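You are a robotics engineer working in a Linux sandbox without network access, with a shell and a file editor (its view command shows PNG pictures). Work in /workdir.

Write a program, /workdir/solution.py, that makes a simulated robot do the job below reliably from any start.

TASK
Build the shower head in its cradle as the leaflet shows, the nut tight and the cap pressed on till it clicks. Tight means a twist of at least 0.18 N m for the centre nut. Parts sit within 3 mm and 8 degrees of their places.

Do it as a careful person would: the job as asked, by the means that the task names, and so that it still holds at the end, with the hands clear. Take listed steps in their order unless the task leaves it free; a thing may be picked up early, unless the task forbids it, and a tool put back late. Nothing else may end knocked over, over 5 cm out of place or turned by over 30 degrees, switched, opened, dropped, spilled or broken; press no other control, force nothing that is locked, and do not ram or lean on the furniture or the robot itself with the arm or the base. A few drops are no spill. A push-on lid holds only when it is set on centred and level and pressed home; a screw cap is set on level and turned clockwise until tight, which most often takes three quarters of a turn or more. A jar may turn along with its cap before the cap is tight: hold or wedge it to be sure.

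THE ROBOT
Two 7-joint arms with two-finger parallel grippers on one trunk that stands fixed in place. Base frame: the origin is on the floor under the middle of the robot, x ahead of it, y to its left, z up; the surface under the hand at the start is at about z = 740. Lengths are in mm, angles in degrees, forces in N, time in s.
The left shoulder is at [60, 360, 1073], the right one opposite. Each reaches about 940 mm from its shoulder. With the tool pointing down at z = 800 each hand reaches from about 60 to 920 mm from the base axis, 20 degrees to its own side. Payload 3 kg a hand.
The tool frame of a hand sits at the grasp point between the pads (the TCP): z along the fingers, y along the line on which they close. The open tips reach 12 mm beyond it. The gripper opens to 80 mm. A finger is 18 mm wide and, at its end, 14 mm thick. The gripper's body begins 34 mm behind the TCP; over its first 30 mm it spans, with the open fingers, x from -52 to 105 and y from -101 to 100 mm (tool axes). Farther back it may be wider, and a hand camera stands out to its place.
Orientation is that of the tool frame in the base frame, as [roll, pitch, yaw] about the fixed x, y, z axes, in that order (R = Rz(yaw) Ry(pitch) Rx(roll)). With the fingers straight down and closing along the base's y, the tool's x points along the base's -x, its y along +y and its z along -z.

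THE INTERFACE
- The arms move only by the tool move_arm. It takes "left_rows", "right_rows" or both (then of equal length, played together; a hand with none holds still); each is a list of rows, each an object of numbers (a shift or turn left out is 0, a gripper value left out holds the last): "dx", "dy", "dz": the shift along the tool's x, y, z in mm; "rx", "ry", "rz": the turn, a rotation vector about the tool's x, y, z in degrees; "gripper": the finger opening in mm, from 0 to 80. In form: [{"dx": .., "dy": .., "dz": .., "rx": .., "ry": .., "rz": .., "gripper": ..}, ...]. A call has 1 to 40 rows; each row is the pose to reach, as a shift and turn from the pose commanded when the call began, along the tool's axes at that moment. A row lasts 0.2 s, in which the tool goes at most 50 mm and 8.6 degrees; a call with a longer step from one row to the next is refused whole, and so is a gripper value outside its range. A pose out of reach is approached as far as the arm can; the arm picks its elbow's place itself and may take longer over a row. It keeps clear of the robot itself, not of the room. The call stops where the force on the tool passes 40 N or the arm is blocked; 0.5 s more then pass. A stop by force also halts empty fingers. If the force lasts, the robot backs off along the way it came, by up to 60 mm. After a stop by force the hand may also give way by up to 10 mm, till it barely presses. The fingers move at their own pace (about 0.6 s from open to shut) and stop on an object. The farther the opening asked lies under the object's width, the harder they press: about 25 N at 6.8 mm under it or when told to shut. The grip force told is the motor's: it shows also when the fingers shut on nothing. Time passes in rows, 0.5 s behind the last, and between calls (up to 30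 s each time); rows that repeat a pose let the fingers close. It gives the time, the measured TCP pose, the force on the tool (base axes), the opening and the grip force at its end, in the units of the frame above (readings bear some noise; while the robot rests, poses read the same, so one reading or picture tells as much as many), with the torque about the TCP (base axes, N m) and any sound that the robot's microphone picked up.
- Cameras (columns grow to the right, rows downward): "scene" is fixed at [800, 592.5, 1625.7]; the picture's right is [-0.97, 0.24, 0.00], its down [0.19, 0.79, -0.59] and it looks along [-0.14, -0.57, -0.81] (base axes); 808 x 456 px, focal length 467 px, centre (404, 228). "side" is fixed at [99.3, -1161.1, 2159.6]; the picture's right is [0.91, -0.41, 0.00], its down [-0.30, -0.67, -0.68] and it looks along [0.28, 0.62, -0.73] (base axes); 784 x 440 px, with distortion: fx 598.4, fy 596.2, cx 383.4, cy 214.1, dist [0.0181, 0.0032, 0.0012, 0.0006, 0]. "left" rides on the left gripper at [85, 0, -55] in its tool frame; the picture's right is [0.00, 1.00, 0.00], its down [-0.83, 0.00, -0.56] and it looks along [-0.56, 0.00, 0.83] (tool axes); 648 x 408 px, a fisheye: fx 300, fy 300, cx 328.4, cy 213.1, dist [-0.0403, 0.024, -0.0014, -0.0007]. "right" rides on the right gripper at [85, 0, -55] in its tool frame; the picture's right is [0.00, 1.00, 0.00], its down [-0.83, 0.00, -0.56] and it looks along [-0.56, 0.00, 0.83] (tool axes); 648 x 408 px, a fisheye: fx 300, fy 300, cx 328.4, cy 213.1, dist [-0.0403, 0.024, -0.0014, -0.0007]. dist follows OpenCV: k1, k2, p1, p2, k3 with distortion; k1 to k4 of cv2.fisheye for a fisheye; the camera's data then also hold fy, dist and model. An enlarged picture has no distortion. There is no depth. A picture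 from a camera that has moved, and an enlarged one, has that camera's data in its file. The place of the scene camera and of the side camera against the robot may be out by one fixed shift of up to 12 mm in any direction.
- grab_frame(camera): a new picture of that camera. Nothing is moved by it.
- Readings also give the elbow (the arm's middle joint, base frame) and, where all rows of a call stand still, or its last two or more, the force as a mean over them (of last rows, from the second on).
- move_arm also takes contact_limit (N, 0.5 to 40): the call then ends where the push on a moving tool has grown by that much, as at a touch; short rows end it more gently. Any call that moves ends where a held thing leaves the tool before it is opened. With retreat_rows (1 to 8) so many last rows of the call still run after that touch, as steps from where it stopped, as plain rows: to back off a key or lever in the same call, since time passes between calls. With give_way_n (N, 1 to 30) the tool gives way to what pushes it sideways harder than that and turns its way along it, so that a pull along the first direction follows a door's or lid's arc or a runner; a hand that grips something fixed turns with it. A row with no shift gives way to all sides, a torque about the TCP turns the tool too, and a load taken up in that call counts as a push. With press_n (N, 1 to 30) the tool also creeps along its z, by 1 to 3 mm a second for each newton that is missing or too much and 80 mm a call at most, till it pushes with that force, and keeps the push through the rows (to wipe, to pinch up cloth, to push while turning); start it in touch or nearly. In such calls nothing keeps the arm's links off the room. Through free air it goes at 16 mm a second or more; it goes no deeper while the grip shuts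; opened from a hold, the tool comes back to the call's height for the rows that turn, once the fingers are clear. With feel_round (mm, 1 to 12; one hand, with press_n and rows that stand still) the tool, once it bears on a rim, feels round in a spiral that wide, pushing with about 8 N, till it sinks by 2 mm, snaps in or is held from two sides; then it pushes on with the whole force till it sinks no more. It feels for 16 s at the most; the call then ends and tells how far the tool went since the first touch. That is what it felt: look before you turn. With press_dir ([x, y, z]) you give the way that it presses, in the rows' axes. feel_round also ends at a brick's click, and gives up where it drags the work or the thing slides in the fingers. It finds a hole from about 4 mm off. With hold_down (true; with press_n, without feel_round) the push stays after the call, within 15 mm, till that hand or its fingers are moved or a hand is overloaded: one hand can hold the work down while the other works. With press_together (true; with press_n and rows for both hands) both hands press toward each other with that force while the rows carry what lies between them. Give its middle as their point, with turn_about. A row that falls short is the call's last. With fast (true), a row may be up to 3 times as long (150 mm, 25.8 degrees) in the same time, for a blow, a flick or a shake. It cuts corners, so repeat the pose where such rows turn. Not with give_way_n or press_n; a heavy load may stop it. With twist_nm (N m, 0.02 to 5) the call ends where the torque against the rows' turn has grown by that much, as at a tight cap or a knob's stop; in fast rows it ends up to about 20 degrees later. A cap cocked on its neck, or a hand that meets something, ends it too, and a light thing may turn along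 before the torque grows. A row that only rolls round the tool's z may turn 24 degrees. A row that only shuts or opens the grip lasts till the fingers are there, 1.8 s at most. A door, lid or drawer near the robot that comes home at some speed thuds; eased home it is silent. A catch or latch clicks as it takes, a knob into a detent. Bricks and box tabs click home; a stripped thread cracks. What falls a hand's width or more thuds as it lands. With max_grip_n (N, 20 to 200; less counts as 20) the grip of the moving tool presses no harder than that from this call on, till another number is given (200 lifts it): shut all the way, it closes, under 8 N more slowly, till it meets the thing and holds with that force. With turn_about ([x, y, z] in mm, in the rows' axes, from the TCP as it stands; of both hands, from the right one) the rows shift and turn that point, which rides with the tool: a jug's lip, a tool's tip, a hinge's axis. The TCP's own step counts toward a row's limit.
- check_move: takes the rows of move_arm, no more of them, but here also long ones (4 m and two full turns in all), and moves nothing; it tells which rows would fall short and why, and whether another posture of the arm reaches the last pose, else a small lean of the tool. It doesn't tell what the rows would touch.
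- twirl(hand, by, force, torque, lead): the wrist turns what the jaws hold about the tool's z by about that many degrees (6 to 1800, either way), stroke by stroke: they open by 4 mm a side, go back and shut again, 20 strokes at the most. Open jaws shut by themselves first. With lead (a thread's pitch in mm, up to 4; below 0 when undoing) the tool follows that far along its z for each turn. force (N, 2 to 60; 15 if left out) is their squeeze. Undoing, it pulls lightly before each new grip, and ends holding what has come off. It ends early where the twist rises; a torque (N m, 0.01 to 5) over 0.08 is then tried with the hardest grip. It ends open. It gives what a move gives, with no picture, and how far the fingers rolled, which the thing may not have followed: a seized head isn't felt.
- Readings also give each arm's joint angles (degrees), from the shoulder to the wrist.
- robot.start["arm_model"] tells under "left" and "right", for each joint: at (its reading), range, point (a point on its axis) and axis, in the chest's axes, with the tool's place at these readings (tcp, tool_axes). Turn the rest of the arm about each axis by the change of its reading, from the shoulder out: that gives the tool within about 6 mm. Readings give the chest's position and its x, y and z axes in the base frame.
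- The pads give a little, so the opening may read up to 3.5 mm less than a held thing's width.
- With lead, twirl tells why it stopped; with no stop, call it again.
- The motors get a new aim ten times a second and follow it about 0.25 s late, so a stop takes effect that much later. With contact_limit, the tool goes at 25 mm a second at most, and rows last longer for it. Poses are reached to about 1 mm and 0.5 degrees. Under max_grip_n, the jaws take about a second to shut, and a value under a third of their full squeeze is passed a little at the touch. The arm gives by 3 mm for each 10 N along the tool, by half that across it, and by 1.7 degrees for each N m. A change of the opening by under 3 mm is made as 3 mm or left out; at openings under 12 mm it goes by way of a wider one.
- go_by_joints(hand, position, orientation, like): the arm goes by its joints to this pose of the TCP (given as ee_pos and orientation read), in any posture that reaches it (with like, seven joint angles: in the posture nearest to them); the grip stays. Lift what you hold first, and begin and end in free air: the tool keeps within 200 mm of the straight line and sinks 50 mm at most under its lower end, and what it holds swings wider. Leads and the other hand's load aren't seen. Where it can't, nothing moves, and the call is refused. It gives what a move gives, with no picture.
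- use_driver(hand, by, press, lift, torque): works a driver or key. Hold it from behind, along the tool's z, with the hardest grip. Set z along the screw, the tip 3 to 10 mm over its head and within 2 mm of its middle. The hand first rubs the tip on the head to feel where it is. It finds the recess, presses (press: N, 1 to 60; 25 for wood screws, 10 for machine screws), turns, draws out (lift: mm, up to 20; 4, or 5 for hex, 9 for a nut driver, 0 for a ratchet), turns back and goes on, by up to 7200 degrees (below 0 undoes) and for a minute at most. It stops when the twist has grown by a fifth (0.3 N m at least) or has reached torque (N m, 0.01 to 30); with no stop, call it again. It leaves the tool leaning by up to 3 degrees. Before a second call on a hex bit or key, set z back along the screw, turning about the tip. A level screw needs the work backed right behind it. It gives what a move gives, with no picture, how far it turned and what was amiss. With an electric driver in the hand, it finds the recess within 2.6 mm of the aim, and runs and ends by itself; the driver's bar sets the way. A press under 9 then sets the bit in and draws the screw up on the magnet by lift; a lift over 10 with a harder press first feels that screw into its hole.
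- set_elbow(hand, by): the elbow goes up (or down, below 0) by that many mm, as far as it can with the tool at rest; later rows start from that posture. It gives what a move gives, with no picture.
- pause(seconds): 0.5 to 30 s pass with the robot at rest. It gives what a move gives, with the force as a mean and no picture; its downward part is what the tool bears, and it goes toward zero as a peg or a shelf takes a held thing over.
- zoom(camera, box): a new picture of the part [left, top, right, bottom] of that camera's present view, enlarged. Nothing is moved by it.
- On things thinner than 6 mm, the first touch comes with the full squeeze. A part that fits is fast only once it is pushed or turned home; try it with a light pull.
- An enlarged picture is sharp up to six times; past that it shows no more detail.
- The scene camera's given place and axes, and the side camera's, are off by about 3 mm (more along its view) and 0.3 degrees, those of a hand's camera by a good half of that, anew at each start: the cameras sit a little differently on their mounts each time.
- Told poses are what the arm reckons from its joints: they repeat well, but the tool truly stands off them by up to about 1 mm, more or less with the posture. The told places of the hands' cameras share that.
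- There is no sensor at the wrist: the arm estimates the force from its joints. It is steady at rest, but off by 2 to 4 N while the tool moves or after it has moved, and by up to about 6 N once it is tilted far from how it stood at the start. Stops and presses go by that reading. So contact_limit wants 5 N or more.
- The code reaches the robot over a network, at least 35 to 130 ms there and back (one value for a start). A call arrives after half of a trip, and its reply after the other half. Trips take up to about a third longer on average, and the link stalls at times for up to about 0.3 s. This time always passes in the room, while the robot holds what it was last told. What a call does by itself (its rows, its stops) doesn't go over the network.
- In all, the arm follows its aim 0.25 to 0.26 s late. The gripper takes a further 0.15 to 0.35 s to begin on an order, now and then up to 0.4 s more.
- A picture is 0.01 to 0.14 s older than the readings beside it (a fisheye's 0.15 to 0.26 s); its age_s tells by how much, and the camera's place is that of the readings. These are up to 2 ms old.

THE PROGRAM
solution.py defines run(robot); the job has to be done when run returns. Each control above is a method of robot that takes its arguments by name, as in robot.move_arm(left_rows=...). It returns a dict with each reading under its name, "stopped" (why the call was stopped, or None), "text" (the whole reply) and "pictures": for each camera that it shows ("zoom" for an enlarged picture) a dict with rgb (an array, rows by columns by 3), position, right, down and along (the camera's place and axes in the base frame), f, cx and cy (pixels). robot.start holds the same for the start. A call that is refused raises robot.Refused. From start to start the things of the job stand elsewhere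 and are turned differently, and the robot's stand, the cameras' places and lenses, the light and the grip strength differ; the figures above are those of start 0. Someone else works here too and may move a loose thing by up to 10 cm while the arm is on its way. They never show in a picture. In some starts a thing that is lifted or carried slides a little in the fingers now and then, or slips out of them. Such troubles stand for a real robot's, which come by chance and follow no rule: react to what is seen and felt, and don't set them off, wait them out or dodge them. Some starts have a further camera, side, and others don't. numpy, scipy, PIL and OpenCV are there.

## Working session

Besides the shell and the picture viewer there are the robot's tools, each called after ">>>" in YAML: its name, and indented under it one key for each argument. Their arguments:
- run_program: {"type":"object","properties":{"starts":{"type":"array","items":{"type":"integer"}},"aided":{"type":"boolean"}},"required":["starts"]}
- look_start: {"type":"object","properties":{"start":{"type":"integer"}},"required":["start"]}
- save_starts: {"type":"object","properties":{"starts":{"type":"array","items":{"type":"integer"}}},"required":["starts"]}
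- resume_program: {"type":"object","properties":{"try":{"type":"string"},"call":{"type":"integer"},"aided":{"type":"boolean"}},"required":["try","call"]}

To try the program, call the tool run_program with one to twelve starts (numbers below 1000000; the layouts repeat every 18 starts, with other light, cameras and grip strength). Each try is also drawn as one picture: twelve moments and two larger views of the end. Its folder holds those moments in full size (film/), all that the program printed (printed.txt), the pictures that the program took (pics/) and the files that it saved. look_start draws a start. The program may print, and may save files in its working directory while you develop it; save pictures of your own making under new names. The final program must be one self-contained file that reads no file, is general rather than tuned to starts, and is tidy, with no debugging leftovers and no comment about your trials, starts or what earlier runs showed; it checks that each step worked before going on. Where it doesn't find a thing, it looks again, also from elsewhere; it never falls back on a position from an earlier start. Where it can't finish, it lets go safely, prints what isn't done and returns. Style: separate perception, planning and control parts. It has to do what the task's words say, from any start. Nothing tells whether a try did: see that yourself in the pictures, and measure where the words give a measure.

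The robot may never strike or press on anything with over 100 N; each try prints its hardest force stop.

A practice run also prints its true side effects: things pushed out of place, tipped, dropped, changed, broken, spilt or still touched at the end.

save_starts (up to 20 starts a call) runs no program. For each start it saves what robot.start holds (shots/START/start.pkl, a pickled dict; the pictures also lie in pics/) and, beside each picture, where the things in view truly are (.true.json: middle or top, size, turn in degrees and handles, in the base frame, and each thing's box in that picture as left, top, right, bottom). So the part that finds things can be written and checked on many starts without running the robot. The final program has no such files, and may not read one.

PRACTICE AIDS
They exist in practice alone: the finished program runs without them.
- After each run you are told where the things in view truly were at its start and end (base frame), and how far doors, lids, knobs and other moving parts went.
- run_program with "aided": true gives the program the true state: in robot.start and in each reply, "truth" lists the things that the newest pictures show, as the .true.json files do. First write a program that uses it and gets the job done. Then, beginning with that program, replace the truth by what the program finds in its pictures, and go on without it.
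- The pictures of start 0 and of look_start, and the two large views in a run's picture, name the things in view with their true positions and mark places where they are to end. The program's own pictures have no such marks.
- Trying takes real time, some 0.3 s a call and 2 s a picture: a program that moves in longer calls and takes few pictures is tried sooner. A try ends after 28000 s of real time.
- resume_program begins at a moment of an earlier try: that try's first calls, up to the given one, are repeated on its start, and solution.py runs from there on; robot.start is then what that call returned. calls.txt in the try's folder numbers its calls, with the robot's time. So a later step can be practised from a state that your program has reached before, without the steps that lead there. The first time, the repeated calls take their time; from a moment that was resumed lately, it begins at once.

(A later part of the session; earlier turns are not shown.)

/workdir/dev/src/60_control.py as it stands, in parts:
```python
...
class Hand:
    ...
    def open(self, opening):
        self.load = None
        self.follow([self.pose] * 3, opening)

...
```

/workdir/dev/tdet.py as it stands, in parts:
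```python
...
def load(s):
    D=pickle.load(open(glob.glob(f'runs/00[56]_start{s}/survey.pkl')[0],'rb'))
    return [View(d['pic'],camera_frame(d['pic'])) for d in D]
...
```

>>> run_program:
  starts: [874616,770973,627064,36017,551070,917155]

```text
start 874616: the program ran to its end; ended at 936 s after 525 calls; force stops 0; side effects: none; picture: runs/044_start874616/film.png
truly, at the start (base frame, mm): white strainer middle [474.0, 78.0, 744.0], turned 1.0 degrees; flow limiter middle [411.0, 39.0, 744.0], turned -79.0 degrees; rubber seal middle [585.0, 295.0, 753.0], turned -90.0 degrees; pod carrier middle [765.0, 295.0, 757.0], turned -90.0 degrees; rain pod middle [648.0, -20.0, 750.0], turned 115.0 degrees; mist pod middle [565.0, -62.0, 750.0], turned 112.0 degrees; rain pod middle [586.0, -138.0, 750.0], turned 117.0 degrees; mist pod middle [579.0, -199.0, 750.0], turned -111.0 degrees; rain pod middle [653.0, -275.0, 750.0], turned 96.0 degrees; mist pod middle [477.0, -224.0, 750.0], turned -57.0 degrees; pulse turbine middle [658.0, -127.0, 745.0], turned 37.0 degrees; spray face middle [796.0, -156.0, 755.0], turned 95.0 degrees; centre nut middle [704.0, 425.0, 746.0], turned -167.0 degrees; trim cap middle [813.0, 461.0, 748.0], turned -125.0 degrees; shower housing middle [650.0, 100.0, 796.0], turned -90.0 degrees
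truly, at the end (base frame, mm): white strainer middle [649.0, 101.0, 793.0], turned -26.0 degrees; flow limiter middle [649.0, 101.0, 802.0], turned -57.0 degrees; rubber seal middle [649.0, 101.0, 804.0], turned -146.0 degrees; pod carrier middle [650.0, 101.0, 814.0], turned -91.0 degrees; rain pod middle [672.0, 61.0, 821.0], turned 151.0 degrees; mist pod middle [626.0, 61.0, 821.0], turned 100.0 degrees; rain pod middle [604.0, 101.0, 821.0], turned 134.0 degrees; mist pod middle [627.0, 141.0, 821.0], turned -84.0 degrees; rain pod middle [673.0, 140.0, 821.0], turned 125.0 degrees; mist pod middle [696.0, 99.0, 821.0], turned -37.0 degrees; pulse turbine middle [650.0, 101.0, 816.0], turned 71.0 degrees; spray face middle [650.0, 101.0, 825.0], turned 89.0 degrees; centre nut middle [650.0, 101.0, 841.0], turned -80.0 degrees; trim cap middle [650.0, 101.0, 843.0], turned -157.0 degrees
Trying again: the mist pod isn't where it was seen.
The shower head is built.

start 770973: the program ran to its end; ended at 2229 s after 1193 calls; force stops 1, the hardest at 40 N; side effects: none; picture: runs/044_start770973/film.png
truly, at the start (base frame, mm): white strainer middle [844.0, -406.0, 744.0], turned -15.0 degrees; flow limiter middle [491.0, -6.0, 744.0], turned 3.0 degrees; rubber seal middle [635.0, 95.0, 753.0], turned -90.0 degrees; pod carrier middle [536.0, 328.0, 747.0], turned -115.0 degrees; rain pod middle [564.0, -138.0, 750.0], turned -162.0 degrees; mist pod middle [824.0, -127.0, 750.0], turned -37.0 degrees; rain pod middle [556.0, -397.0, 750.0], turned -103.0 degrees; mist pod middle [444.0, -260.0, 750.0], turned -36.0 degrees; rain pod middle [674.0, -261.0, 750.0], turned -120.0 degrees; mist pod middle [647.0, -375.0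, 750.0], turned 62.0 degrees; pulse turbine middle [699.0, -448.0, 745.0], turned 3.0 degrees; spray face middle [845.0, -486.0, 754.0], turned 124.0 degrees; centre nut middle [820.0, -38.0, 746.0], turned 30.0 degrees; trim cap middle [818.0, 280.0, 748.0], turned 164.0 degrees; shower housing middle [700.0, -100.0, 796.0], turned -90.0 degrees
truly, at the end (base frame, mm): white strainer middle [699.0, -101.0, 793.0], turned 10.0 degrees; flow limiter middle [699.0, -100.0, 802.0], turned -9.0 degrees; rubber seal middle [700.0, -101.0, 804.0], turned -70.0 degrees; pod carrier middle [699.0, -101.0, 814.0], turned -150.0 degrees; rain pod middle [722.0, -140.0, 821.0], turned -152.0 degrees; mist pod middle [676.0, -140.0, 821.0], turned -60.0 degrees; rain pod middle [722.0, -61.0, 821.0], turned -76.0 degrees; mist pod middle [676.0, -61.0, 821.0], turned -34.0 degrees; rain pod middle [653.0, -101.0, 821.0], turned -105.0 degrees; mist pod middle [745.0, -101.0, 821.0], turned 85.0 degrees; pulse turbine middle [699.0, -100.0, 816.0], turned 28.0 degrees; spray face middle [700.0, -100.0, 825.0], turned 150.0 degrees; centre nut middle [699.0, -101.0, 841.0], turned -160.0 degrees; trim cap middle [700.0, -101.0, 844.0], turned 137.0 degrees
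Trying again: the seal slipped out of the right hand.
Trying again: the centre nut slipped out of the left hand.
Trying again: the centre nut slipped out of the left hand.
Trying again: the centre nut slipped out of the left hand.
Trying again: the centre nut slipped out of the left hand.
Trying again: the centre nut slipped out of the left hand.
The shower head is built.

start 627064: the program ran to its end; ended at 2032 s after 1059 calls; force stops 0; side effects: none; picture: runs/044_start627064/film.png
truly, at the start (base frame, mm): white strainer middle [585.0, -294.0, 744.0], turned -76.0 degrees; flow limiter middle [858.0, 28.0, 744.0], turned -74.0 degrees; rubber seal middle [635.0, 145.0, 753.0], turned -90.0 degrees; pod carrier middle [828.0, 178.0, 757.0], turned 119.0 degrees; rain pod middle [402.0, -229.0, 750.0], turned 147.0 degrees; mist pod middle [831.0, -55.0, 750.0], turned -61.0 degrees; rain pod middle [689.0, -216.0, 750.0], turned -116.0 degrees; mist pod middle [560.0, 3.0, 750.0], turned 57.0 degrees; rain pod middle [793.0, -173.0, 750.0], turned 79.0 degrees; mist pod middle [564.0, -53.0, 750.0], turned -139.0 degrees; pulse turbine middle [592.0, -481.0, 745.0], turned -73.0 degrees; spray face middle [756.0, -491.0, 750.0], turned -29.0 degrees; centre nut middle [530.0, 298.0, 746.0], turned 19.0 degrees; trim cap middle [701.0, 340.0, 748.0], turned 139.0 degrees; shower housing middle [700.0, -50.0, 796.0], turned -90.0 degrees
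truly, at the end (base frame, mm): white strainer middle [699.0, -51.0, 793.0], turned -62.0 degrees; flow limiter middle [699.0, -51.0, 802.0], turned -28.0 degrees; rubber seal middle [699.0, -51.0, 804.0], turned 59.0 degrees; pod carrier middle [700.0, -51.0, 814.0], turned 92.0 degrees; rain pod middle [721.0, -11.0, 821.0], turned 151.0 degrees; mist pod middle [678.0, -91.0, 821.0], turned -129.0 degrees; rain pod middle [654.0, -52.0, 821.0], turned -105.0 degrees; mist pod middle [745.0, -50.0, 821.0], turned 105.0 degrees; rain pod middle [724.0, -90.0, 821.0], turned 53.0 degrees; mist pod middle [675.0, -12.0, 821.0], turned -103.0 degrees; pulse turbine middle [700.0, -51.0, 816.0], turned -42.0 degrees; spray face middle [699.0, -50.0, 825.0], turned -28.0 degrees; centre nut middle [699.0, -50.0, 841.0], turned 110.0 degrees; trim cap middle [699.0, -50.0, 843.0], turned 113.0 degrees
Trying again: the flow limiter slipped out of the left hand.
Trying again: the fingers didn't close on the flow limiter.
Trying again: the pod carrier slipped out of the left hand.
Trying again: the pod carrier slipped out of the left hand.
The shower head is built.

start 36017: the program ran to its end; ended at 1067 s after 573 calls; force stops 0; side effects: none; picture: runs/044_start36017/film.png
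truly, at the start (base frame, mm): white strainer middle [604.0, -471.0, 744.0], turned 143.0 degrees; flow limiter middle [830.0, -23.0, 744.0], turned 65.0 degrees; rubber seal middle [635.0, 145.0, 753.0], turned -90.0 degrees; pod carrier middle [812.0, 127.0, 757.0], turned 2.0 degrees; rain pod middle [617.0, -368.0, 750.0], turned -22.0 degrees; mist pod middle [526.0, -356.0, 750.0], turned -82.0 degrees; rain pod middle [560.0, -284.0, 750.0], turned -65.0 degrees; mist pod middle [728.0, -342.0, 750.0], turned -2.0 degrees; rain pod middle [680.0, -405.0, 750.0], turned -33.0 degrees; mist pod middle [616.0, -175.0, 750.0], turned -142.0 degrees; pulse turbine middle [684.0, -231.0, 745.0], turned -50.0 degrees; spray face middle [869.0, -374.0, 750.0], turned 86.0 degrees; centre nut middle [639.0, 290.0, 746.0], turned -167.0 degrees; trim cap middle [740.0, 330.0, 748.0], turned 61.0 degrees; shower housing middle [700.0, -50.0, 796.0], turned -90.0 degrees
truly, at the end (base frame, mm): flow limiter middle [699.0, -51.0, 802.0], turned 46.0 degrees; rubber seal middle [700.0, -50.0, 804.0], turned -98.0 degrees; pod carrier middle [700.0, -51.0, 814.0], turned -31.0 degrees; rain pod middle [654.0, -51.0, 821.0], turned 7.0 degrees; mist pod middle [745.0, -51.0, 821.0], turned -62.0 degrees; rain pod middle [722.0, -91.0, 821.0], turned -53.0 degrees; mist pod middle [677.0, -11.0, 821.0], turned 15.0 degrees; rain pod middle [723.0, -11.0, 821.0], turned -3.0 degrees; mist pod middle [676.0, -91.0, 821.0], turned -144.0 degrees; pulse turbine middle [700.0, -51.0, 816.0], turned -45.0 degrees; spray face middle [699.0, -50.0, 825.0], turned 149.0 degrees; centre nut middle [700.0, -50.0, 841.0], turned -74.0 degrees; trim cap middle [700.0, -50.0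, 843.0], turned 31.0 degrees
The shower head is built.

start 551070: the program ran to its end; ended at 922 s after 529 calls; force stops 0; side effects: none; picture: runs/044_start551070/film.png
truly, at the start (base frame, mm): white strainer middle [442.0, -160.0, 744.0], turned -35.0 degrees; flow limiter middle [535.0, -279.0, 744.0], turned 124.0 degrees; rubber seal middle [585.0, 195.0, 753.0], turned -90.0 degrees; pod carrier middle [769.0, 183.0, 757.0], turned 177.0 degrees; rain pod middle [633.0, -140.0, 750.0], turned -41.0 degrees; mist pod middle [695.0, -151.0, 750.0], turned 25.0 degrees; rain pod middle [529.0, -50.0, 750.0], turned -95.0 degrees; mist pod middle [799.0, -56.0, 750.0], turned -168.0 degrees; rain pod middle [534.0, -179.0, 750.0], turned -86.0 degrees; mist pod middle [854.0, -237.0, 750.0], turned -92.0 degrees; pulse turbine middle [500.0, -365.0, 745.0], turned -149.0 degrees; spray face middle [710.0, -369.0, 750.0], turned 166.0 degrees; centre nut middle [481.0, 69.0, 746.0], turned -39.0 degrees; trim cap middle [734.0, 359.0, 748.0], turned -24.0 degrees; shower housing middle [650.0, 0.0, 796.0], turned -90.0 degrees
truly, at the end (base frame, mm): white strainer middle [650.0, -1.0, 793.0], turned -30.0 degrees; flow limiter middle [650.0, 0.0, 802.0], turned 146.0 degrees; rubber seal middle [650.0, 0.0, 804.0], turned -72.0 degrees; pod carrier middle [651.0, -1.0, 814.0], turned 150.0 degrees; rain pod middle [605.0, -1.0, 821.0], turned -35.0 degrees; mist pod middle [697.0, -1.0, 821.0], turned 27.0 degrees; rain pod middle [674.0, -40.0, 821.0], turned 170.0 degrees; mist pod middle [628.0, -40.0, 821.0], turned 121.0 degrees; rain pod middle [673.0, 39.0, 821.0], turned -73.0 degrees; mist pod middle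 [628.0, 39.0, 821.0], turned -40.0 degrees; pulse turbine middle [651.0, 0.0, 816.0], turned -131.0 degrees; spray face middle [650.0, 0.0, 825.0], turned -150.0 degrees; centre nut middle [650.0, 0.0, 841.0], turned 83.0 degrees; trim cap middle [650.0, 0.0, 843.0], turned -51.0 degrees
The shower head is built.

start 917155: the program ran to its end; ended at 1159 s after 629 calls; force stops 0; side effects: none; picture: runs/044_start917155/film.png
truly, at the start (base frame, mm): white strainer middle [513.0, 79.0, 744.0], turned -133.0 degrees; flow limiter middle [862.0, 55.0, 744.0], turned 107.0 degrees; rubber seal middle [585.0, 195.0, 753.0], turned -90.0 degrees; pod carrier middle [749.0, 291.0, 759.0], turned -90.0 degrees; rain pod middle [631.0, -188.0, 750.0], turned 95.0 degrees; mist pod middle [557.0, -328.0, 750.0], turned -21.0 degrees; rain pod middle [558.0, -446.0, 750.0], turned -66.0 degrees; mist pod middle [484.0, -216.0, 750.0], turned -108.0 degrees; rain pod middle [784.0, 8.0, 750.0], turned -40.0 degrees; mist pod middle [521.0, -97.0, 750.0], turned -112.0 degrees; pulse turbine middle [889.0, -362.0, 745.0], turned -94.0 degrees; spray face middle [761.0, -263.0, 758.0], turned 97.0 degrees; trim cap middle [573.0, 379.0, 748.0], turned -136.0 degrees; shower housing middle [650.0, 0.0, 796.0], turned -90.0 degrees
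truly, at the end (base frame, mm): white strainer middle [649.0, 0.0, 793.0], turned -137.0 degrees; flow limiter middle [649.0, 0.0, 802.0], turned 124.0 degrees; rubber seal middle [648.0, 1.0, 804.0], turned 30.0 degrees; pod carrier middle [648.0, 0.0, 814.0], turned -90.0 degrees; rain pod middle [602.0, -1.0, 821.0], turned 116.0 degrees; mist pod middle [694.0, 0.0, 821.0], turned 0.0 degrees; rain pod middle [670.0, 40.0, 821.0], turned -25.0 degrees; mist pod middle [625.0, 39.0, 821.0], turned -109.0 degrees; rain pod middle [671.0, -39.0, 821.0], turned -22.0 degrees; mist pod middle [625.0, -40.0, 821.0], turned -119.0 degrees; pulse turbine middle [648.0, 0.0, 816.0], turned -51.0 degrees; spray face middle [649.0, 0.0, 825.0], turned 90.0 degrees; centre nut middle [649.0, 0.0, 841.0], turned -53.0 degrees; trim cap middle [649.0, 0.0, 844.0], turned -171.0 degrees
The shower head is built.
```

View /workdir/runs/044_start770973/film.png

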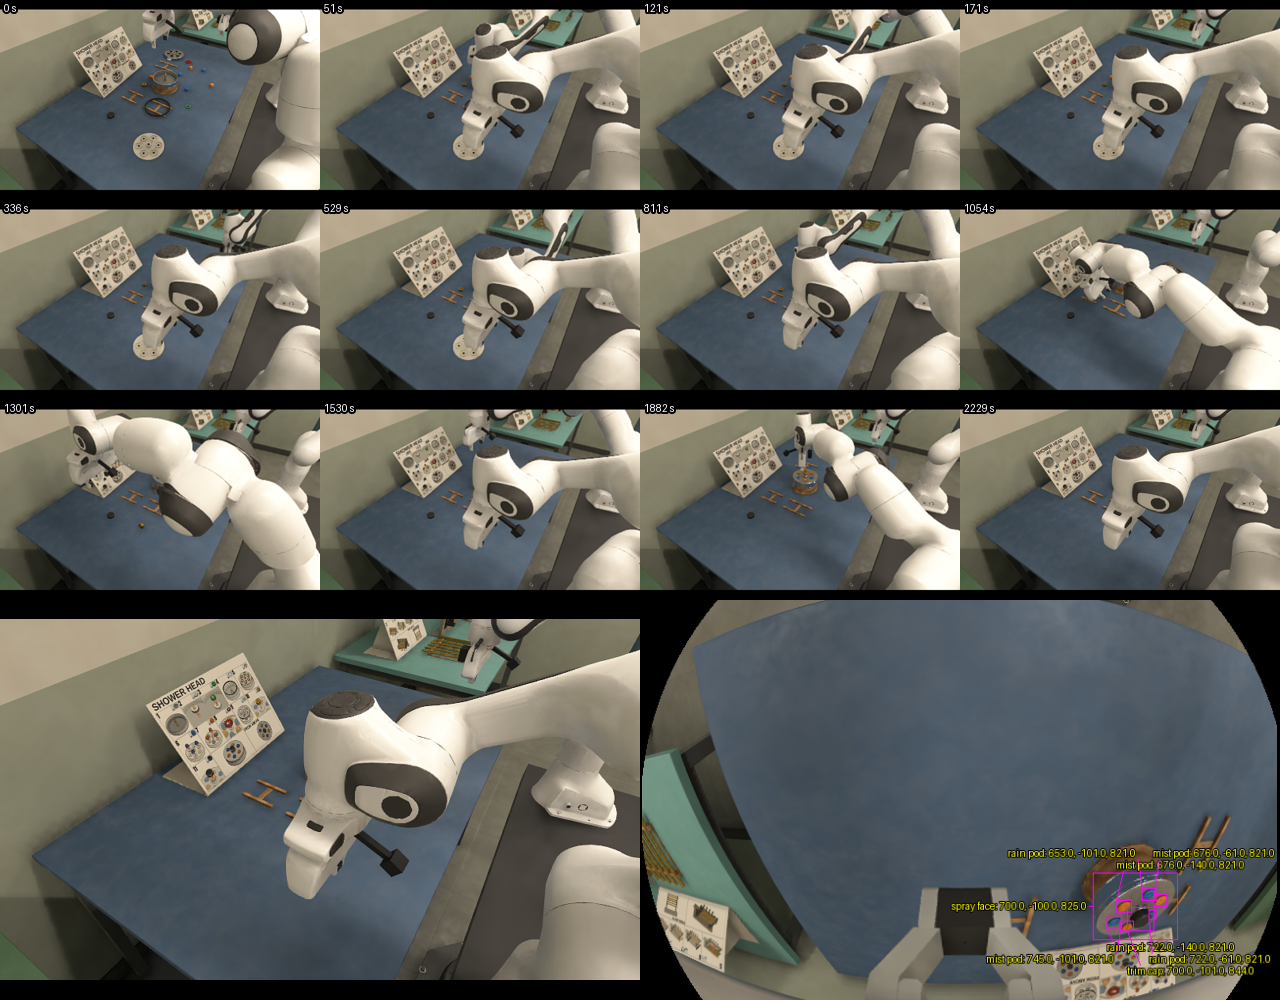

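```bash
cd /workdir; ls runs/044_start770973 runs/044_start770973/pics | head -40; ls runs/044_start770973/pics | wc -l; cat runs/044_start770973/printed.txt; head -5 runs/044_start770973/calls.txt; grep -vE "s (move_arm|zoom|check_move|grab_frame)$" runs/044_start770973/calls.txt | head -30
```

```text
runs/044_start770973:
calls.txt
film
film.png
pics
printed.txt
solution.py

runs/044_start770973/pics:
000_left.json
000_left.png
000_right.json
000_right.png
000_scene.json
000_scene.png
000_side.json
000_side.png
005_left.json
005_left.png
009_right.json
009_right.png
013_zoom.json
013_zoom.png
015_zoom.json
015_zoom.png
018_zoom.json
018_zoom.png
020_zoom.json
020_zoom.png
023_left.json
023_left.png
027_zoom.json
027_zoom.png
029_zoom.json
029_zoom.png
032_zoom.json
032_zoom.png
034_zoom.json
034_zoom.png
037_right.json
726
Trying again: the seal slipped out of the right hand.
Trying again: the centre nut slipped out of the left hand.
Trying again: the centre nut slipped out of the left hand.
Trying again: the centre nut slipped out of the left hand.
Trying again: the centre nut slipped out of the left hand.
Trying again: the centre nut slipped out of the left hand.
The shower head is built.
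1 3.4 s move_arm
2 5.0 s move_arm
3 7.9 s move_arm
4 8.0 s grab_frame
5 11.0 s move_arm
72 137.7 s go_by_joints
520 955.2 s go_by_joints
535 996.6 s go_by_joints
632 1172.6 s go_by_joints
693 1295.7 s go_by_joints
741 1375.2 s go_by_joints
851 1594.0 s go_by_joints
902 1692.0 s go_by_joints
```

```bash
cd /workdir; cat dev/src/60_control.py
```

```text
# ------------------------------------------------------------------- control

class Trouble(Exception):
    """Something went otherwise than planned."""


class DeadEnd(Trouble):
    """A trouble that another attempt won't mend."""


class Hand:
    """One arm with its gripper and camera."""
    ROW_SHIFT, ROW_TURN, MAX_ROWS = 40.0, 8.0, 36
    TOUCH, GRIP = 7.0, 30.0

    def __init__(self, robot, name):
        self.robot, self.name = robot, name
        self.offset = np.zeros(3)   # makes the readings of both arms agree
        self.load = None            # the held part, with its pose in the tool's frame
        self.clicked = False        # whether something has snapped in since the last grip
        self.least_push = np.inf    # the upward force from which it counts as bearing down
        self.read(robot.start)
        self.lens = robot.start["pictures"][name]
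        self.mount = inverse(self.pose) @ camera_frame(self.lens)
        shoulder = np.add(robot.start["chest position"], robot.start["arm_model"][name]["point"][0])
        self.arm = Arm(shoulder)

    def read(self, reply):
        self.reply = reply
        self.clicked |= bool(re.search(r"heard:.*(snap|click)", reply.get("text", "")))
        self.opening = float(reply[f"{self.name}_gripper_width"])
        self.squeeze = float(reply[f"{self.name}_grasp_force"])
        self.force = np.array(reply[f"{self.name}_wrist_force"], float)

    @property
    def pose(self):
        angles = self.reply[f"{self.name}_orientation"]
        return pose(self.reply[f"{self.name}_ee_pos"] + self.offset,
                    Rotation.from_euler("xyz", angles, degrees=True).as_matrix())

    @property
    def held(self):
        return Thing(self.load.model, self.pose @ self.load.pose)

    # pictures

    def viewpoint(self, point, yaw, lean, distance):
        """The tool pose from which the camera looks straight at a point."""
        rotation = pointing(yaw, lean)
        return pose(point - rotation @ apply(self.mount, distance * UP), rotation)

    def look(self):
        picture = self.robot.grab_frame(camera=self.name)["pictures"][self.name]
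        return View(picture, self.pose @ self.mount)

    def zoom(self, point, radius):
        """A picture of what lies within `radius` of a point, enlarged as far as that allows."""
        whole = View(self.lens, self.pose @ self.mount)
        distance = np.linalg.norm(point - whole.eye)
        if radius > 0.6 * distance:
            return self.look()
        ray = (point - whole.eye) / distance
        across = np.cross(whole.frame[:3, 1], ray)
        sides = np.array([across, np.cross(ray, across)])
        sides *= radius / np.linalg.norm(sides, axis=1, keepdims=True)
        pixels = whole.project(point + np.vstack([sides, -sides]))
        middle = np.clip((pixels.min(axis=0) + pixels.max(axis=0)) / 2, 30, whole.size - 30)
        half = np.maximum(np.ptp(pixels, axis=0) / 2, 40)
        box = np.concatenate([np.maximum(middle - half, 0), np.minimum(middle + half, whole.size)])
        reply = self.robot.zoom(camera=self.name, box=[int(round(edge)) for edge in box])
        return View(reply["pictures"]["zoom"], whole.frame)

    def look_round(self, point, radius, distance, terrain):
        """Pictures of what lies within `radius` of a point, from as many of three sides as the hand gets to."""
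        views = []
        for roll in (100, 10, -80):
            yaw = self.arm.neutral_yaw(point) + self.arm.side * roll
            for tool in (self.viewpoint(point, yaw, lean, distance) for lean in (-10, 10, -30)):
                if terrain.admits(self.arm, tool) and terrain.overlap(apply(tool, hand_points(80, 80)), 12) < -15:
                    self.travel(tool, terrain, 80)
                    views.append(self.zoom(point, radius))
                    break
        return views

    def locate(self, thing, spreads, others=(), axes=np.eye(3), view=None):
        """Fits a thing in a picture of this hand, minding what hides it."""
        if view is None:
            middle = apply(thing.pose, RIM * UP) if thing.model is HOUSING else thing.middle
            view = self.zoom(middle, 1.1 * thing.model.radius + 3 + 1.5 * max(spreads[-1][:3]))
        near = [other for other in others if other is not thing
                and apart(other.pose, thing.pose) < other.model.radius + thing.model.radius + 110]
        return best_fit(view, thing, spreads, [Gripper(self.pose, self.opening), *near], axes)

    # motion

    def follow(self, poses, opening=None, **options):
        """Plays the poses in one call; gives the reason if it was stopped."""
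        rows = []
        for target in poses:
            step = inverse(self.pose) @ target
            values = np.concatenate([step[:3, 3], turn_vector(step[:3, :3])])
            row = dict(zip(("dx", "dy", "dz", "rx", "ry", "rz"), np.round(values, 3).tolist()))
            rows.append(row if opening is None else {**row, "gripper": float(opening)})
        try:
            self.read(self.robot.move_arm(**{f"{self.name}_rows": rows}, **options))
        except self.robot.Refused as refusal:
            raise Trouble(f"a move was refused: {refusal}") from refusal
        stopped = self.reply["stopped"]
        if self.load and (self.opening < self.load.model.width / 2 or "left the tool" in str(stopped)):
            name, self.load = self.load.model.name, None
            raise Trouble(f"the {name} slipped out of the {self.name} hand")
        return stopped

    def _go(self, targets, step, rest, opening=None, **options):
        """Goes through the targets in as few calls as it can; gives the reason if it was stopped."""
        path = [self.pose]
        for target in targets:
            path += self.arm.line(path[-1], target, step, self.ROW_TURN)
        path = path[1:] + [path[-1]] * rest
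        while path:
            path[:1] = self.arm.line(self.pose, path[0], step + 5, self.ROW_TURN + 0.5)    # if it has fallen short
            count = 1
            while (count < min(len(path), self.MAX_ROWS)
                   and np.linalg.norm(turn_vector(self.pose[:3, :3].T @ path[count][:3, :3])) < 160):
                count += 1
            stopped = self.follow(path[:count], opening, **options)
            if stopped:
                return stopped
            miss = inverse(self.pose) @ path[count - 1]
            if "out of reach" in self.reply["text"] and (np.linalg.norm(miss[:3, 3]) > 7
                                                         or np.linalg.norm(turn_vector(miss[:3, :3])) > 6):
                return "it fell short of its goal"
            path = path[count:]
        return None

    def move(self, *targets, opening=None, step=ROW_SHIFT, rest=1):
        """Goes straight through the targets, which lie in free air."""
        stopped = self._go(targets, step, rest, opening)
        if stopped:
            raise Trouble(f"the {self.name} hand was stopped: {stopped}")

    def feel(self, *targets, step=3.0, force=TOUCH):
        """Goes slowly through the targets until it touches something; tells whether it did."""
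        return bool(self._go(targets, step, 1, contact_limit=force))

    def lower(self, goal, gain, step=4.0):
        """Lowers the held part to a pose; tells whether it touched something.

        The joints' play changes with each move, so only the share `gain` of the
        sideways miss is made up for.
        """
        held = self.held.pose
        miss = (held - goal)[:3, 3] * [1, 1, 0]
        skew = turn_vector(held[:3, :3] @ goal[:3, :3].T)
        aim = pose(goal[:3, 3] + (1 - gain) * miss, turn((1 - gain) * skew) @ goal[:3, :3])
        return self.feel(aim @ inverse(self.load.pose), step=step)

    def travel(self, goal, terrain, opening=None):
        """Goes over whatever is in the way; a held part is carried low and slowly."""
        points = hand_points(0, max(self.opening, opening or 0))
        if self.load:
            points = np.vstack([points, self.load.surface()])
        route = plan_route(self.arm, self.pose, goal, terrain, points, 35 if self.load else 60)
        self.move(*route, opening=opening, step=22 if self.load else self.ROW_SHIFT, rest=2)

    def screw(self, centre, angle, pitch=0.0):
        """Turns clockwise round a vertical axis, sinking as a thread does."""
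        angles = np.linspace(0, angle, math.ceil(abs(angle) / 7.5) + 1)[1:]
        self.move(*[upright(centre - pitch * share / 360 * UP, -share) @ pose(-centre) @ self.pose
                    for share in angles])

    def bear_down(self, force):
        """Presses on what lies just below, and keeps pressing."""
        self.least_push = self.force[2] + 0.55 * force
        self.feel(raised(self.pose, -12), step=0.8)
        self.follow([self.pose] * 10, press_n=force, hold_down=True,
                    press_dir=np.round(self.pose[:3, :3].T @ -UP, 3).tolist())

    @property
    def bears_down(self):
        return self.force[2] > self.least_push

    def shut(self, force=GRIP):
        self.clicked = False
        self.follow([self.pose] * 2, 0, max_grip_n=force)
        self.follow([self.pose])

    def open(self, opening):
        self.load = None
        self.follow([self.pose] * 3, opening)

    def park(self, table):
        goal = pose([400, 400 * self.arm.side, table + 280], pointing(0))
        if np.abs(goal - self.pose).max() > 3:
            above = raised(self.pose, max(0, table + 200 - self.pose[2, 3]))
            self.move(above, above, goal, rest=0)
            self._untwist()

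    def _untwist(self):
        """The upper arm winds up little by little, until the shoulder's joint runs out; this unwinds it."""
        joints = self.reply[f"{self.name}_joint angles"]
        if abs(joints[2]) > 35:
            with contextlib.suppress(self.robot.Refused):
                self.read(self.robot.go_by_joints(
                    hand=self.name, position=self.reply[f"{self.name}_ee_pos"],
                    orientation=self.reply[f"{self.name}_orientation"], like=(joints * (np.arange(7) % 2)).tolist()))
```

```bash
cd /workdir; cat > dev/sheet2.py <<'EOF'
import sys,glob,os,cv2,json,numpy as np
d,a,b=sys.argv[1],int(sys.argv[2]),int(sys.argv[3]); kind=sys.argv[4] if len(sys.argv)>4 else 'zoom'
fs=sorted([f for f in glob.glob(d+'/pics/*_%s.png'%kind) if a<=int(os.path.basename(f).split('_')[0])<=b],key=lambda f:int(os.path.basename(f).split('_')[0]))
S=160; cols=10
rows=(len(fs)+cols-1)//cols
im=np.zeros((rows*S,cols*S,3),np.uint8)
for i,f in enumerate(fs):
    x=cv2.rotate(cv2.resize(cv2.imread(f),(S,S),interpolation=cv2.INTER_AREA),cv2.ROTATE_180).copy()
    j=json.load(open(f[:-4]+'.json'))
    cv2.putText(x,os.path.basename(f).split('_')[0],(3,14),0,.5,(0,255,255),1)
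    cv2.putText(x,'%d %d %d'%tuple(j['position']),(3,S-5),0,.42,(0,255,255),1)
    im[i//cols*S:(i//cols+1)*S,i%cols*S:(i%cols+1)*S]=x
cv2.imwrite('view/sheet.png',im); print(len(fs))
EOF
python3 dev/sheet2.py runs/044_start770973 490 990; cat runs/044_start770973/pics/013_zoom.json
```

```text
77
{"position": [551.4, -98.1, 1031.6], "right": [0.0093, 1.0, -0.0002], "down": [0.832, -0.0076, 0.5547], "along": [0.5547, -0.0053, -0.832], "f": 729.2, "cx": 326.6, "cy": 316.5, "age_s": 0.233}
```

View /workdir/view/sheet.png

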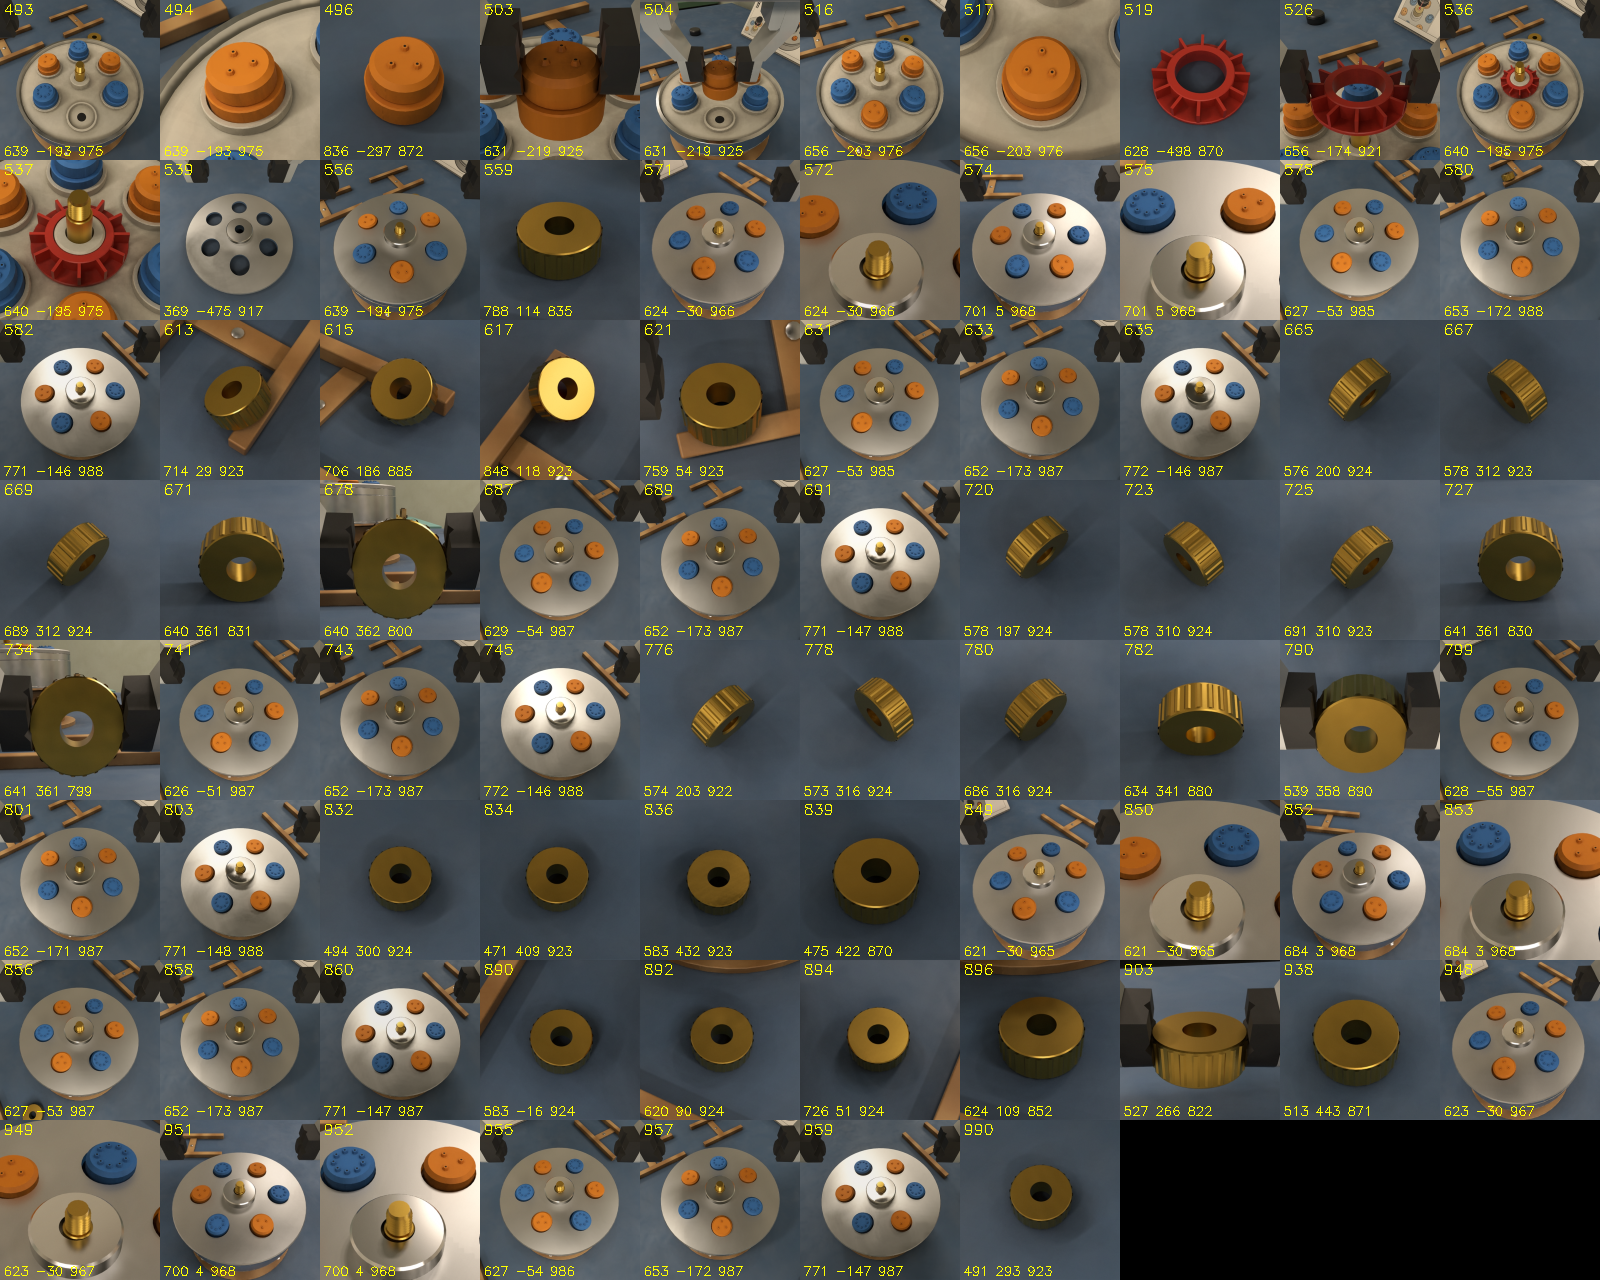

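```bash
cd /workdir; for r in 558,572 620,630 838,849 937,948 990,1020; do sed -n ${r}p runs/044_start770973/calls.txt | tr '\n' ';' | sed 's/ s move_arm/m/g'; echo; done; grep -l "slipped" runs/0[23]*/printed.txt | while read f; do echo $f $(grep slipped $f | sed 's/Trying again: the //; s/ slipped out of the/:/; s/ hand.//' | tr '\n' ','); done
```

```text
558 1019.7 s grab_frame;559 1021.5m;560 1021.5 s grab_frame;561 1023.7m;562 1035.8m;563 1035.9 s zoom;564 1040.1m;565 1040.2 s zoom;566 1044.4m;567 1044.6 s zoom;568 1054.5m;569 1057.7m;570 1057.8 s zoom;571 1059.1m;572 1061.5m;
620 1151.8m;621 1154.1m;622 1155.7m;623 1156.5m;624 1157.7m;625 1160.1m;626 1160.2 s zoom;627 1161.2m;628 1163.4m;629 1164.9m;630 1166.1m;
838 1565.4 s zoom;839 1566.8m;840 1569.2m;841 1570.8m;842 1571.5m;843 1572.7m;844 1578.6m;845 1578.7 s zoom;846 1579.8m;847 1581.9m;848 1583.7m;849 1584.9m;
937 1746.1m;938 1748.5m;939 1750.2m;940 1751.0m;941 1752.2m;942 1754.6m;943 1756.6m;944 1765.0m;945 1765.1 s zoom;946 1765.3 s zoom;947 1768.8m;948 1768.8 s zoom;
990 1847.1m;991 1847.2 s zoom;992 1848.6m;993 1850.9m;994 1852.5m;995 1853.3m;996 1854.5m;997 1861.8m;998 1861.8 s zoom;999 1862.0 s grab_frame;1000 1862.9m;1001 1864.1m;1002 1865.1m;1003 1866.4m;1004 1871.2m;1005 1874.9m;1006 1877.3m;1007 1878.7m;1008 1882.5m;1009 1882.6 s zoom;1010 1882.8 s zoom;1011 1889.1m;1012 1891.7m;1013 1893.9m;1014 1894.0 s zoom;1015 1895.8m;1016 1896.6m;1017 1901.4m;1018 1905.0m;1019 1906.4m;1020 1911.0m;
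runs/020_start1/printed.txt seal: left,
runs/020_start15/printed.txt seal: right,seal: right,mist pod: right,
runs/021_start11/printed.txt seal: left,
runs/023_start13/printed.txt pod carrier: left,mist pod: right,
runs/023_start15/printed.txt spray face: right,centre nut: left,
runs/027_start115/printed.txt pod carrier: left,
runs/028_start201/printed.txt pod carrier: left,
runs/028_start204/printed.txt mist pod: right,
runs/029_start210/printed.txt centre nut: left,
runs/029_start211/printed.txt seal: left,
runs/029_start212/printed.txt seal: left,
runs/030_start210/printed.txt rain pod: right,
runs/030_start211/printed.txt mist pod: right,
runs/030_start213/printed.txt seal: right,
runs/037_start311/printed.txt mist pod: right,mist pod: left,
runs/038_start303129/printed.txt rain pod: right,
```

```bash
cd /workdir; python3 - <<'EOF'
import glob,os
d='runs/044_start770973'
pc=[l.split() for l in open(d+'/calls.txt')]
pcalls=[(int(c[0]),c[1],c[3]) for c in pc if c[3] in('zoom','grab_frame')]
pics=sorted([(int(os.path.basename(f).split('_')[0]),os.path.basename(f)) for f in glob.glob(d+'/pics/*.png') if not os.path.basename(f).startswith('000')])
print(len(pcalls),len(pics))
for c,p in zip(pcalls,pics):
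    if p[0] in (559,571,621,631,839,849,938,948,990): print(c,p)
print(pics[-1],pcalls[-1])
EOF
```

```text
359 359
(511, '937.5', 'zoom') (559, '559_zoom.png')
(522, '963.5', 'zoom') (571, '571_zoom.png')
(570, '1057.8', 'zoom') (621, '621_zoom.png')
(580, '1080.4', 'zoom') (631, '631_zoom.png')
(782, '1451.0', 'zoom') (839, '839_zoom.png')
(792, '1477.2', 'zoom') (849, '849_zoom.png')
(879, '1632.5', 'zoom') (938, '938_zoom.png')
(889, '1654.8', 'zoom') (948, '948_zoom.png')
(930, '1726.8', 'zoom') (990, '990_zoom.png')
(1253, '1253_zoom.png') (1188, '2213.2', 'zoom')
```

```bash
cd /workdir; for r in 510,522 569,580 781,792 878,889; do sed -n ${r}p runs/044_start770973/calls.txt | tr '\n' ';' | sed 's/ s move_arm/m/g'; echo; done; cp solution.py /tmp/final_044.py; cat > solution.py <<'EOF'
def run(robot):
    print(robot.start["text"] if "text" in robot.start else {k: v for k, v in robot.start.items() if k not in ("pictures", "arm_model")})
EOF
```

```text
510 937.4m;511 937.5 s zoom;512 938.8m;513 941.4m;514 943.0m;515 943.7m;516 944.9m;517 947.5m;518 949.7m;519 953.5m;520 955.2 s go_by_joints;521 963.4m;522 963.5 s zoom;
569 1057.7m;570 1057.8 s zoom;571 1059.1m;572 1061.5m;573 1063.2m;574 1064.0m;575 1065.2m;576 1068.9m;577 1070.8m;578 1074.0m;579 1080.3m;580 1080.4 s zoom;
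781 1450.9m;782 1451.0 s zoom;783 1452.3m;784 1454.9m;785 1456.5m;786 1457.3m;787 1458.5m;788 1464.0m;789 1465.2m;790 1468.9m;791 1477.1m;792 1477.2 s zoom;
878 1632.4m;879 1632.5 s zoom;880 1633.8m;881 1636.2m;882 1637.8m;883 1638.5m;884 1639.7m;885 1641.3m;886 1643.5m;887 1646.4m;888 1654.7m;889 1654.8 s zoom;
```

>>> resume_program:
  try: "044_start770973"
  call: 517
  aided: true

```text
start 770973: the program ran to its end; ended at 948 s after 0 calls; force stops 1, the hardest at 40 N; side effects: none; picture: runs/045_start770973/film.png
truly, at the start (base frame, mm): white strainer middle [844.0, -406.0, 744.0], turned -15.0 degrees; flow limiter middle [491.0, -6.0, 744.0], turned 3.0 degrees; rubber seal middle [635.0, 95.0, 753.0], turned -90.0 degrees; pod carrier middle [536.0, 328.0, 747.0], turned -115.0 degrees; rain pod middle [564.0, -138.0, 750.0], turned -162.0 degrees; mist pod middle [824.0, -127.0, 750.0], turned -37.0 degrees; rain pod middle [556.0, -397.0, 750.0], turned -103.0 degrees; mist pod middle [444.0, -260.0, 750.0], turned -36.0 degrees; rain pod middle [674.0, -261.0, 750.0], turned -120.0 degrees; mist pod middle [647.0, -375.0, 750.0], turned 62.0 degrees; pulse turbine middle [699.0, -448.0, 745.0], turned 3.0 degrees; spray face middle [845.0, -486.0, 754.0], turned 124.0 degrees; centre nut middle [820.0, -38.0, 746.0], turned 30.0 degrees; trim cap middle [818.0, 280.0, 748.0], turned 164.0 degrees; shower housing middle [700.0, -100.0, 796.0], turned -90.0 degrees
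truly, at the end (base frame, mm): white strainer middle [701.0, -101.0, 793.0], turned 10.0 degrees; flow limiter middle [700.0, -100.0, 802.0], turned -10.0 degrees; rubber seal middle [701.0, -100.0, 804.0], turned -70.0 degrees; pod carrier middle [700.0, -101.0, 814.0], turned -150.0 degrees; rain pod middle [723.0, -140.0, 821.0], turned -152.0 degrees; mist pod middle [677.0, -140.0, 821.0], turned -59.0 degrees; rain pod middle [724.0, -61.0, 821.0], turned -76.0 degrees; mist pod middle [678.0, -61.0, 821.0], turned -34.0 degrees; rain pod middle [654.0, -100.0, 821.0], turned -105.0 degrees; mist pod middle [746.0, -101.0, 821.0], turned 84.0 degrees; pulse turbine middle [700.0, -101.0, 816.0], turned 27.0 degrees; spray face middle [701.0, -100.0, 825.0], turned 150.0 degrees; centre nut middle [779.0, 72.0, 753.0], turned 45.0 degrees; trim cap middle [818.0, 280.0, 748.0], turned 164.0 degrees; shower housing middle [700.0, -100.0, 796.0], turned -90.0 degrees; leaflet middle [1059.0, -12.0, 873.0], turned -87.0 degrees
t: 947.5
left_ee_pos: [767.3, 90.3, 798.4]
left_orientation: [179.7, 22.2, 145.9]
left_wrist_force: [-0.7, -1.4, -0.6]
left_wrist_torque: [0.0, -0.06, -0.03]
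left_gripper_width: 7.9
left_grasp_force: 0.0
left_joint angles: [39.2, 53.8, -20.5, 87.8, 47.6, 24.3, -45.4]
left_elbow: [311.0, 192.9, 1197.0]
right_ee_pos: [399.2, -399.7, 1019.5]
right_orientation: [-179.9, -0.1, 180.0]
right_wrist_force: [0.9, -1.3, -0.8]
right_wrist_torque: [0.14, -0.03, -0.08]
right_gripper_width: 79.9
right_grasp_force: 0.0
right_joint angles: [-25.0, -35.4, 18.7, 158.9, 12.8, 55.9, -16.9]
right_elbow: [-37.1, -286.1, 1376.1]
left joints allow a turn about the tool's z of: [220.0, -170.0]
chest position: [0.1, -0.1, 1073.1]
chest axes: [[1.0, 0.0001, 0.0], [-0.0001, 1.0, 0.0], [0.0, 0.0, 1.0]]
stops so far: 1, the hardest at 40 N
stopped in row 9 (left hand): the held thing left the tool; the commanded pose is now the measured one
```

>>> resume_program:
  try: "044_start770973"
  call: 788
  aided: true

```text
start 770973: the program ran to its end; ended at 1474 s after 0 calls; force stops 0; side effects: none; picture: runs/046_start770973/film.png
truly, at the start (base frame, mm): white strainer middle [844.0, -406.0, 744.0], turned -15.0 degrees; flow limiter middle [491.0, -6.0, 744.0], turned 3.0 degrees; rubber seal middle [635.0, 95.0, 753.0], turned -90.0 degrees; pod carrier middle [536.0, 328.0, 747.0], turned -115.0 degrees; rain pod middle [564.0, -138.0, 750.0], turned -162.0 degrees; mist pod middle [824.0, -127.0, 750.0], turned -37.0 degrees; rain pod middle [556.0, -397.0, 750.0], turned -103.0 degrees; mist pod middle [444.0, -260.0, 750.0], turned -36.0 degrees; rain pod middle [674.0, -261.0, 750.0], turned -120.0 degrees; mist pod middle [647.0, -375.0, 750.0], turned 62.0 degrees; pulse turbine middle [699.0, -448.0, 745.0], turned 3.0 degrees; spray face middle [845.0, -486.0, 754.0], turned 124.0 degrees; centre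 nut middle [820.0, -38.0, 746.0], turned 30.0 degrees; trim cap middle [818.0, 280.0, 748.0], turned 164.0 degrees; shower housing middle [700.0, -100.0, 796.0], turned -90.0 degrees
truly, at the end (base frame, mm): rain pod middle [723.0, -140.0, 821.0], turned -152.0 degrees; mist pod middle [677.0, -140.0, 821.0], turned -59.0 degrees; rain pod middle [724.0, -61.0, 821.0], turned -76.0 degrees; mist pod middle [678.0, -61.0, 821.0], turned -34.0 degrees; rain pod middle [654.0, -100.0, 821.0], turned -105.0 degrees; mist pod middle [746.0, -101.0, 821.0], turned 84.0 degrees; spray face middle [701.0, -100.0, 825.0], turned 150.0 degrees; centre nut middle [646.0, 268.0, 746.0], turned 174.0 degrees; trim cap middle [818.0, 280.0, 748.0], turned 164.0 degrees; shower housing middle [700.0, -100.0, 796.0], turned -90.0 degrees; leaflet middle [1059.0, -12.0, 873.0], turned -87.0 degrees
t: 1473.6
left_ee_pos: [703.8, -99.2, 874.6]
left_orientation: [-179.9, -0.2, -132.5]
left_wrist_force: [-1.0, 1.7, 1.7]
left_mean force: [-0.99, 1.19, 0.67]
left_wrist_torque: [-0.24, 0.0, -0.11]
left_gripper_width: 0.0
left_grasp_force: 21.0
left_joint angles: [43.2, 61.9, -15.2, 51.6, 14.7, 67.9, 77.8]
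left_elbow: [305.0, 159.0, 1151.0]
right_ee_pos: [400.0, -400.5, 1019.8]
right_orientation: [179.8, 0.1, -179.9]
right_wrist_force: [1.1, -0.5, 0.0]
right_mean force: [1.0, -0.56, 0.09]
right_wrist_torque: [0.1, 0.2, -0.06]
right_gripper_width: 79.9
right_grasp_force: 0.0
right_joint angles: [-16.5, -34.1, 9.8, 159.0, 7.0, 54.9, -12.5]
right_elbow: [-42.0, -315.1, 1380.0]
left joints allow a turn about the tool's z of: [300.0, -40.0]
chest position: [0.1, -0.1, 1073.1]
chest axes: [[1.0, 0.0, 0.0], [0.0, 1.0, 0.0], [0.0, 0.0, 1.0]]
stops so far: 1, the hardest at 40 N
```

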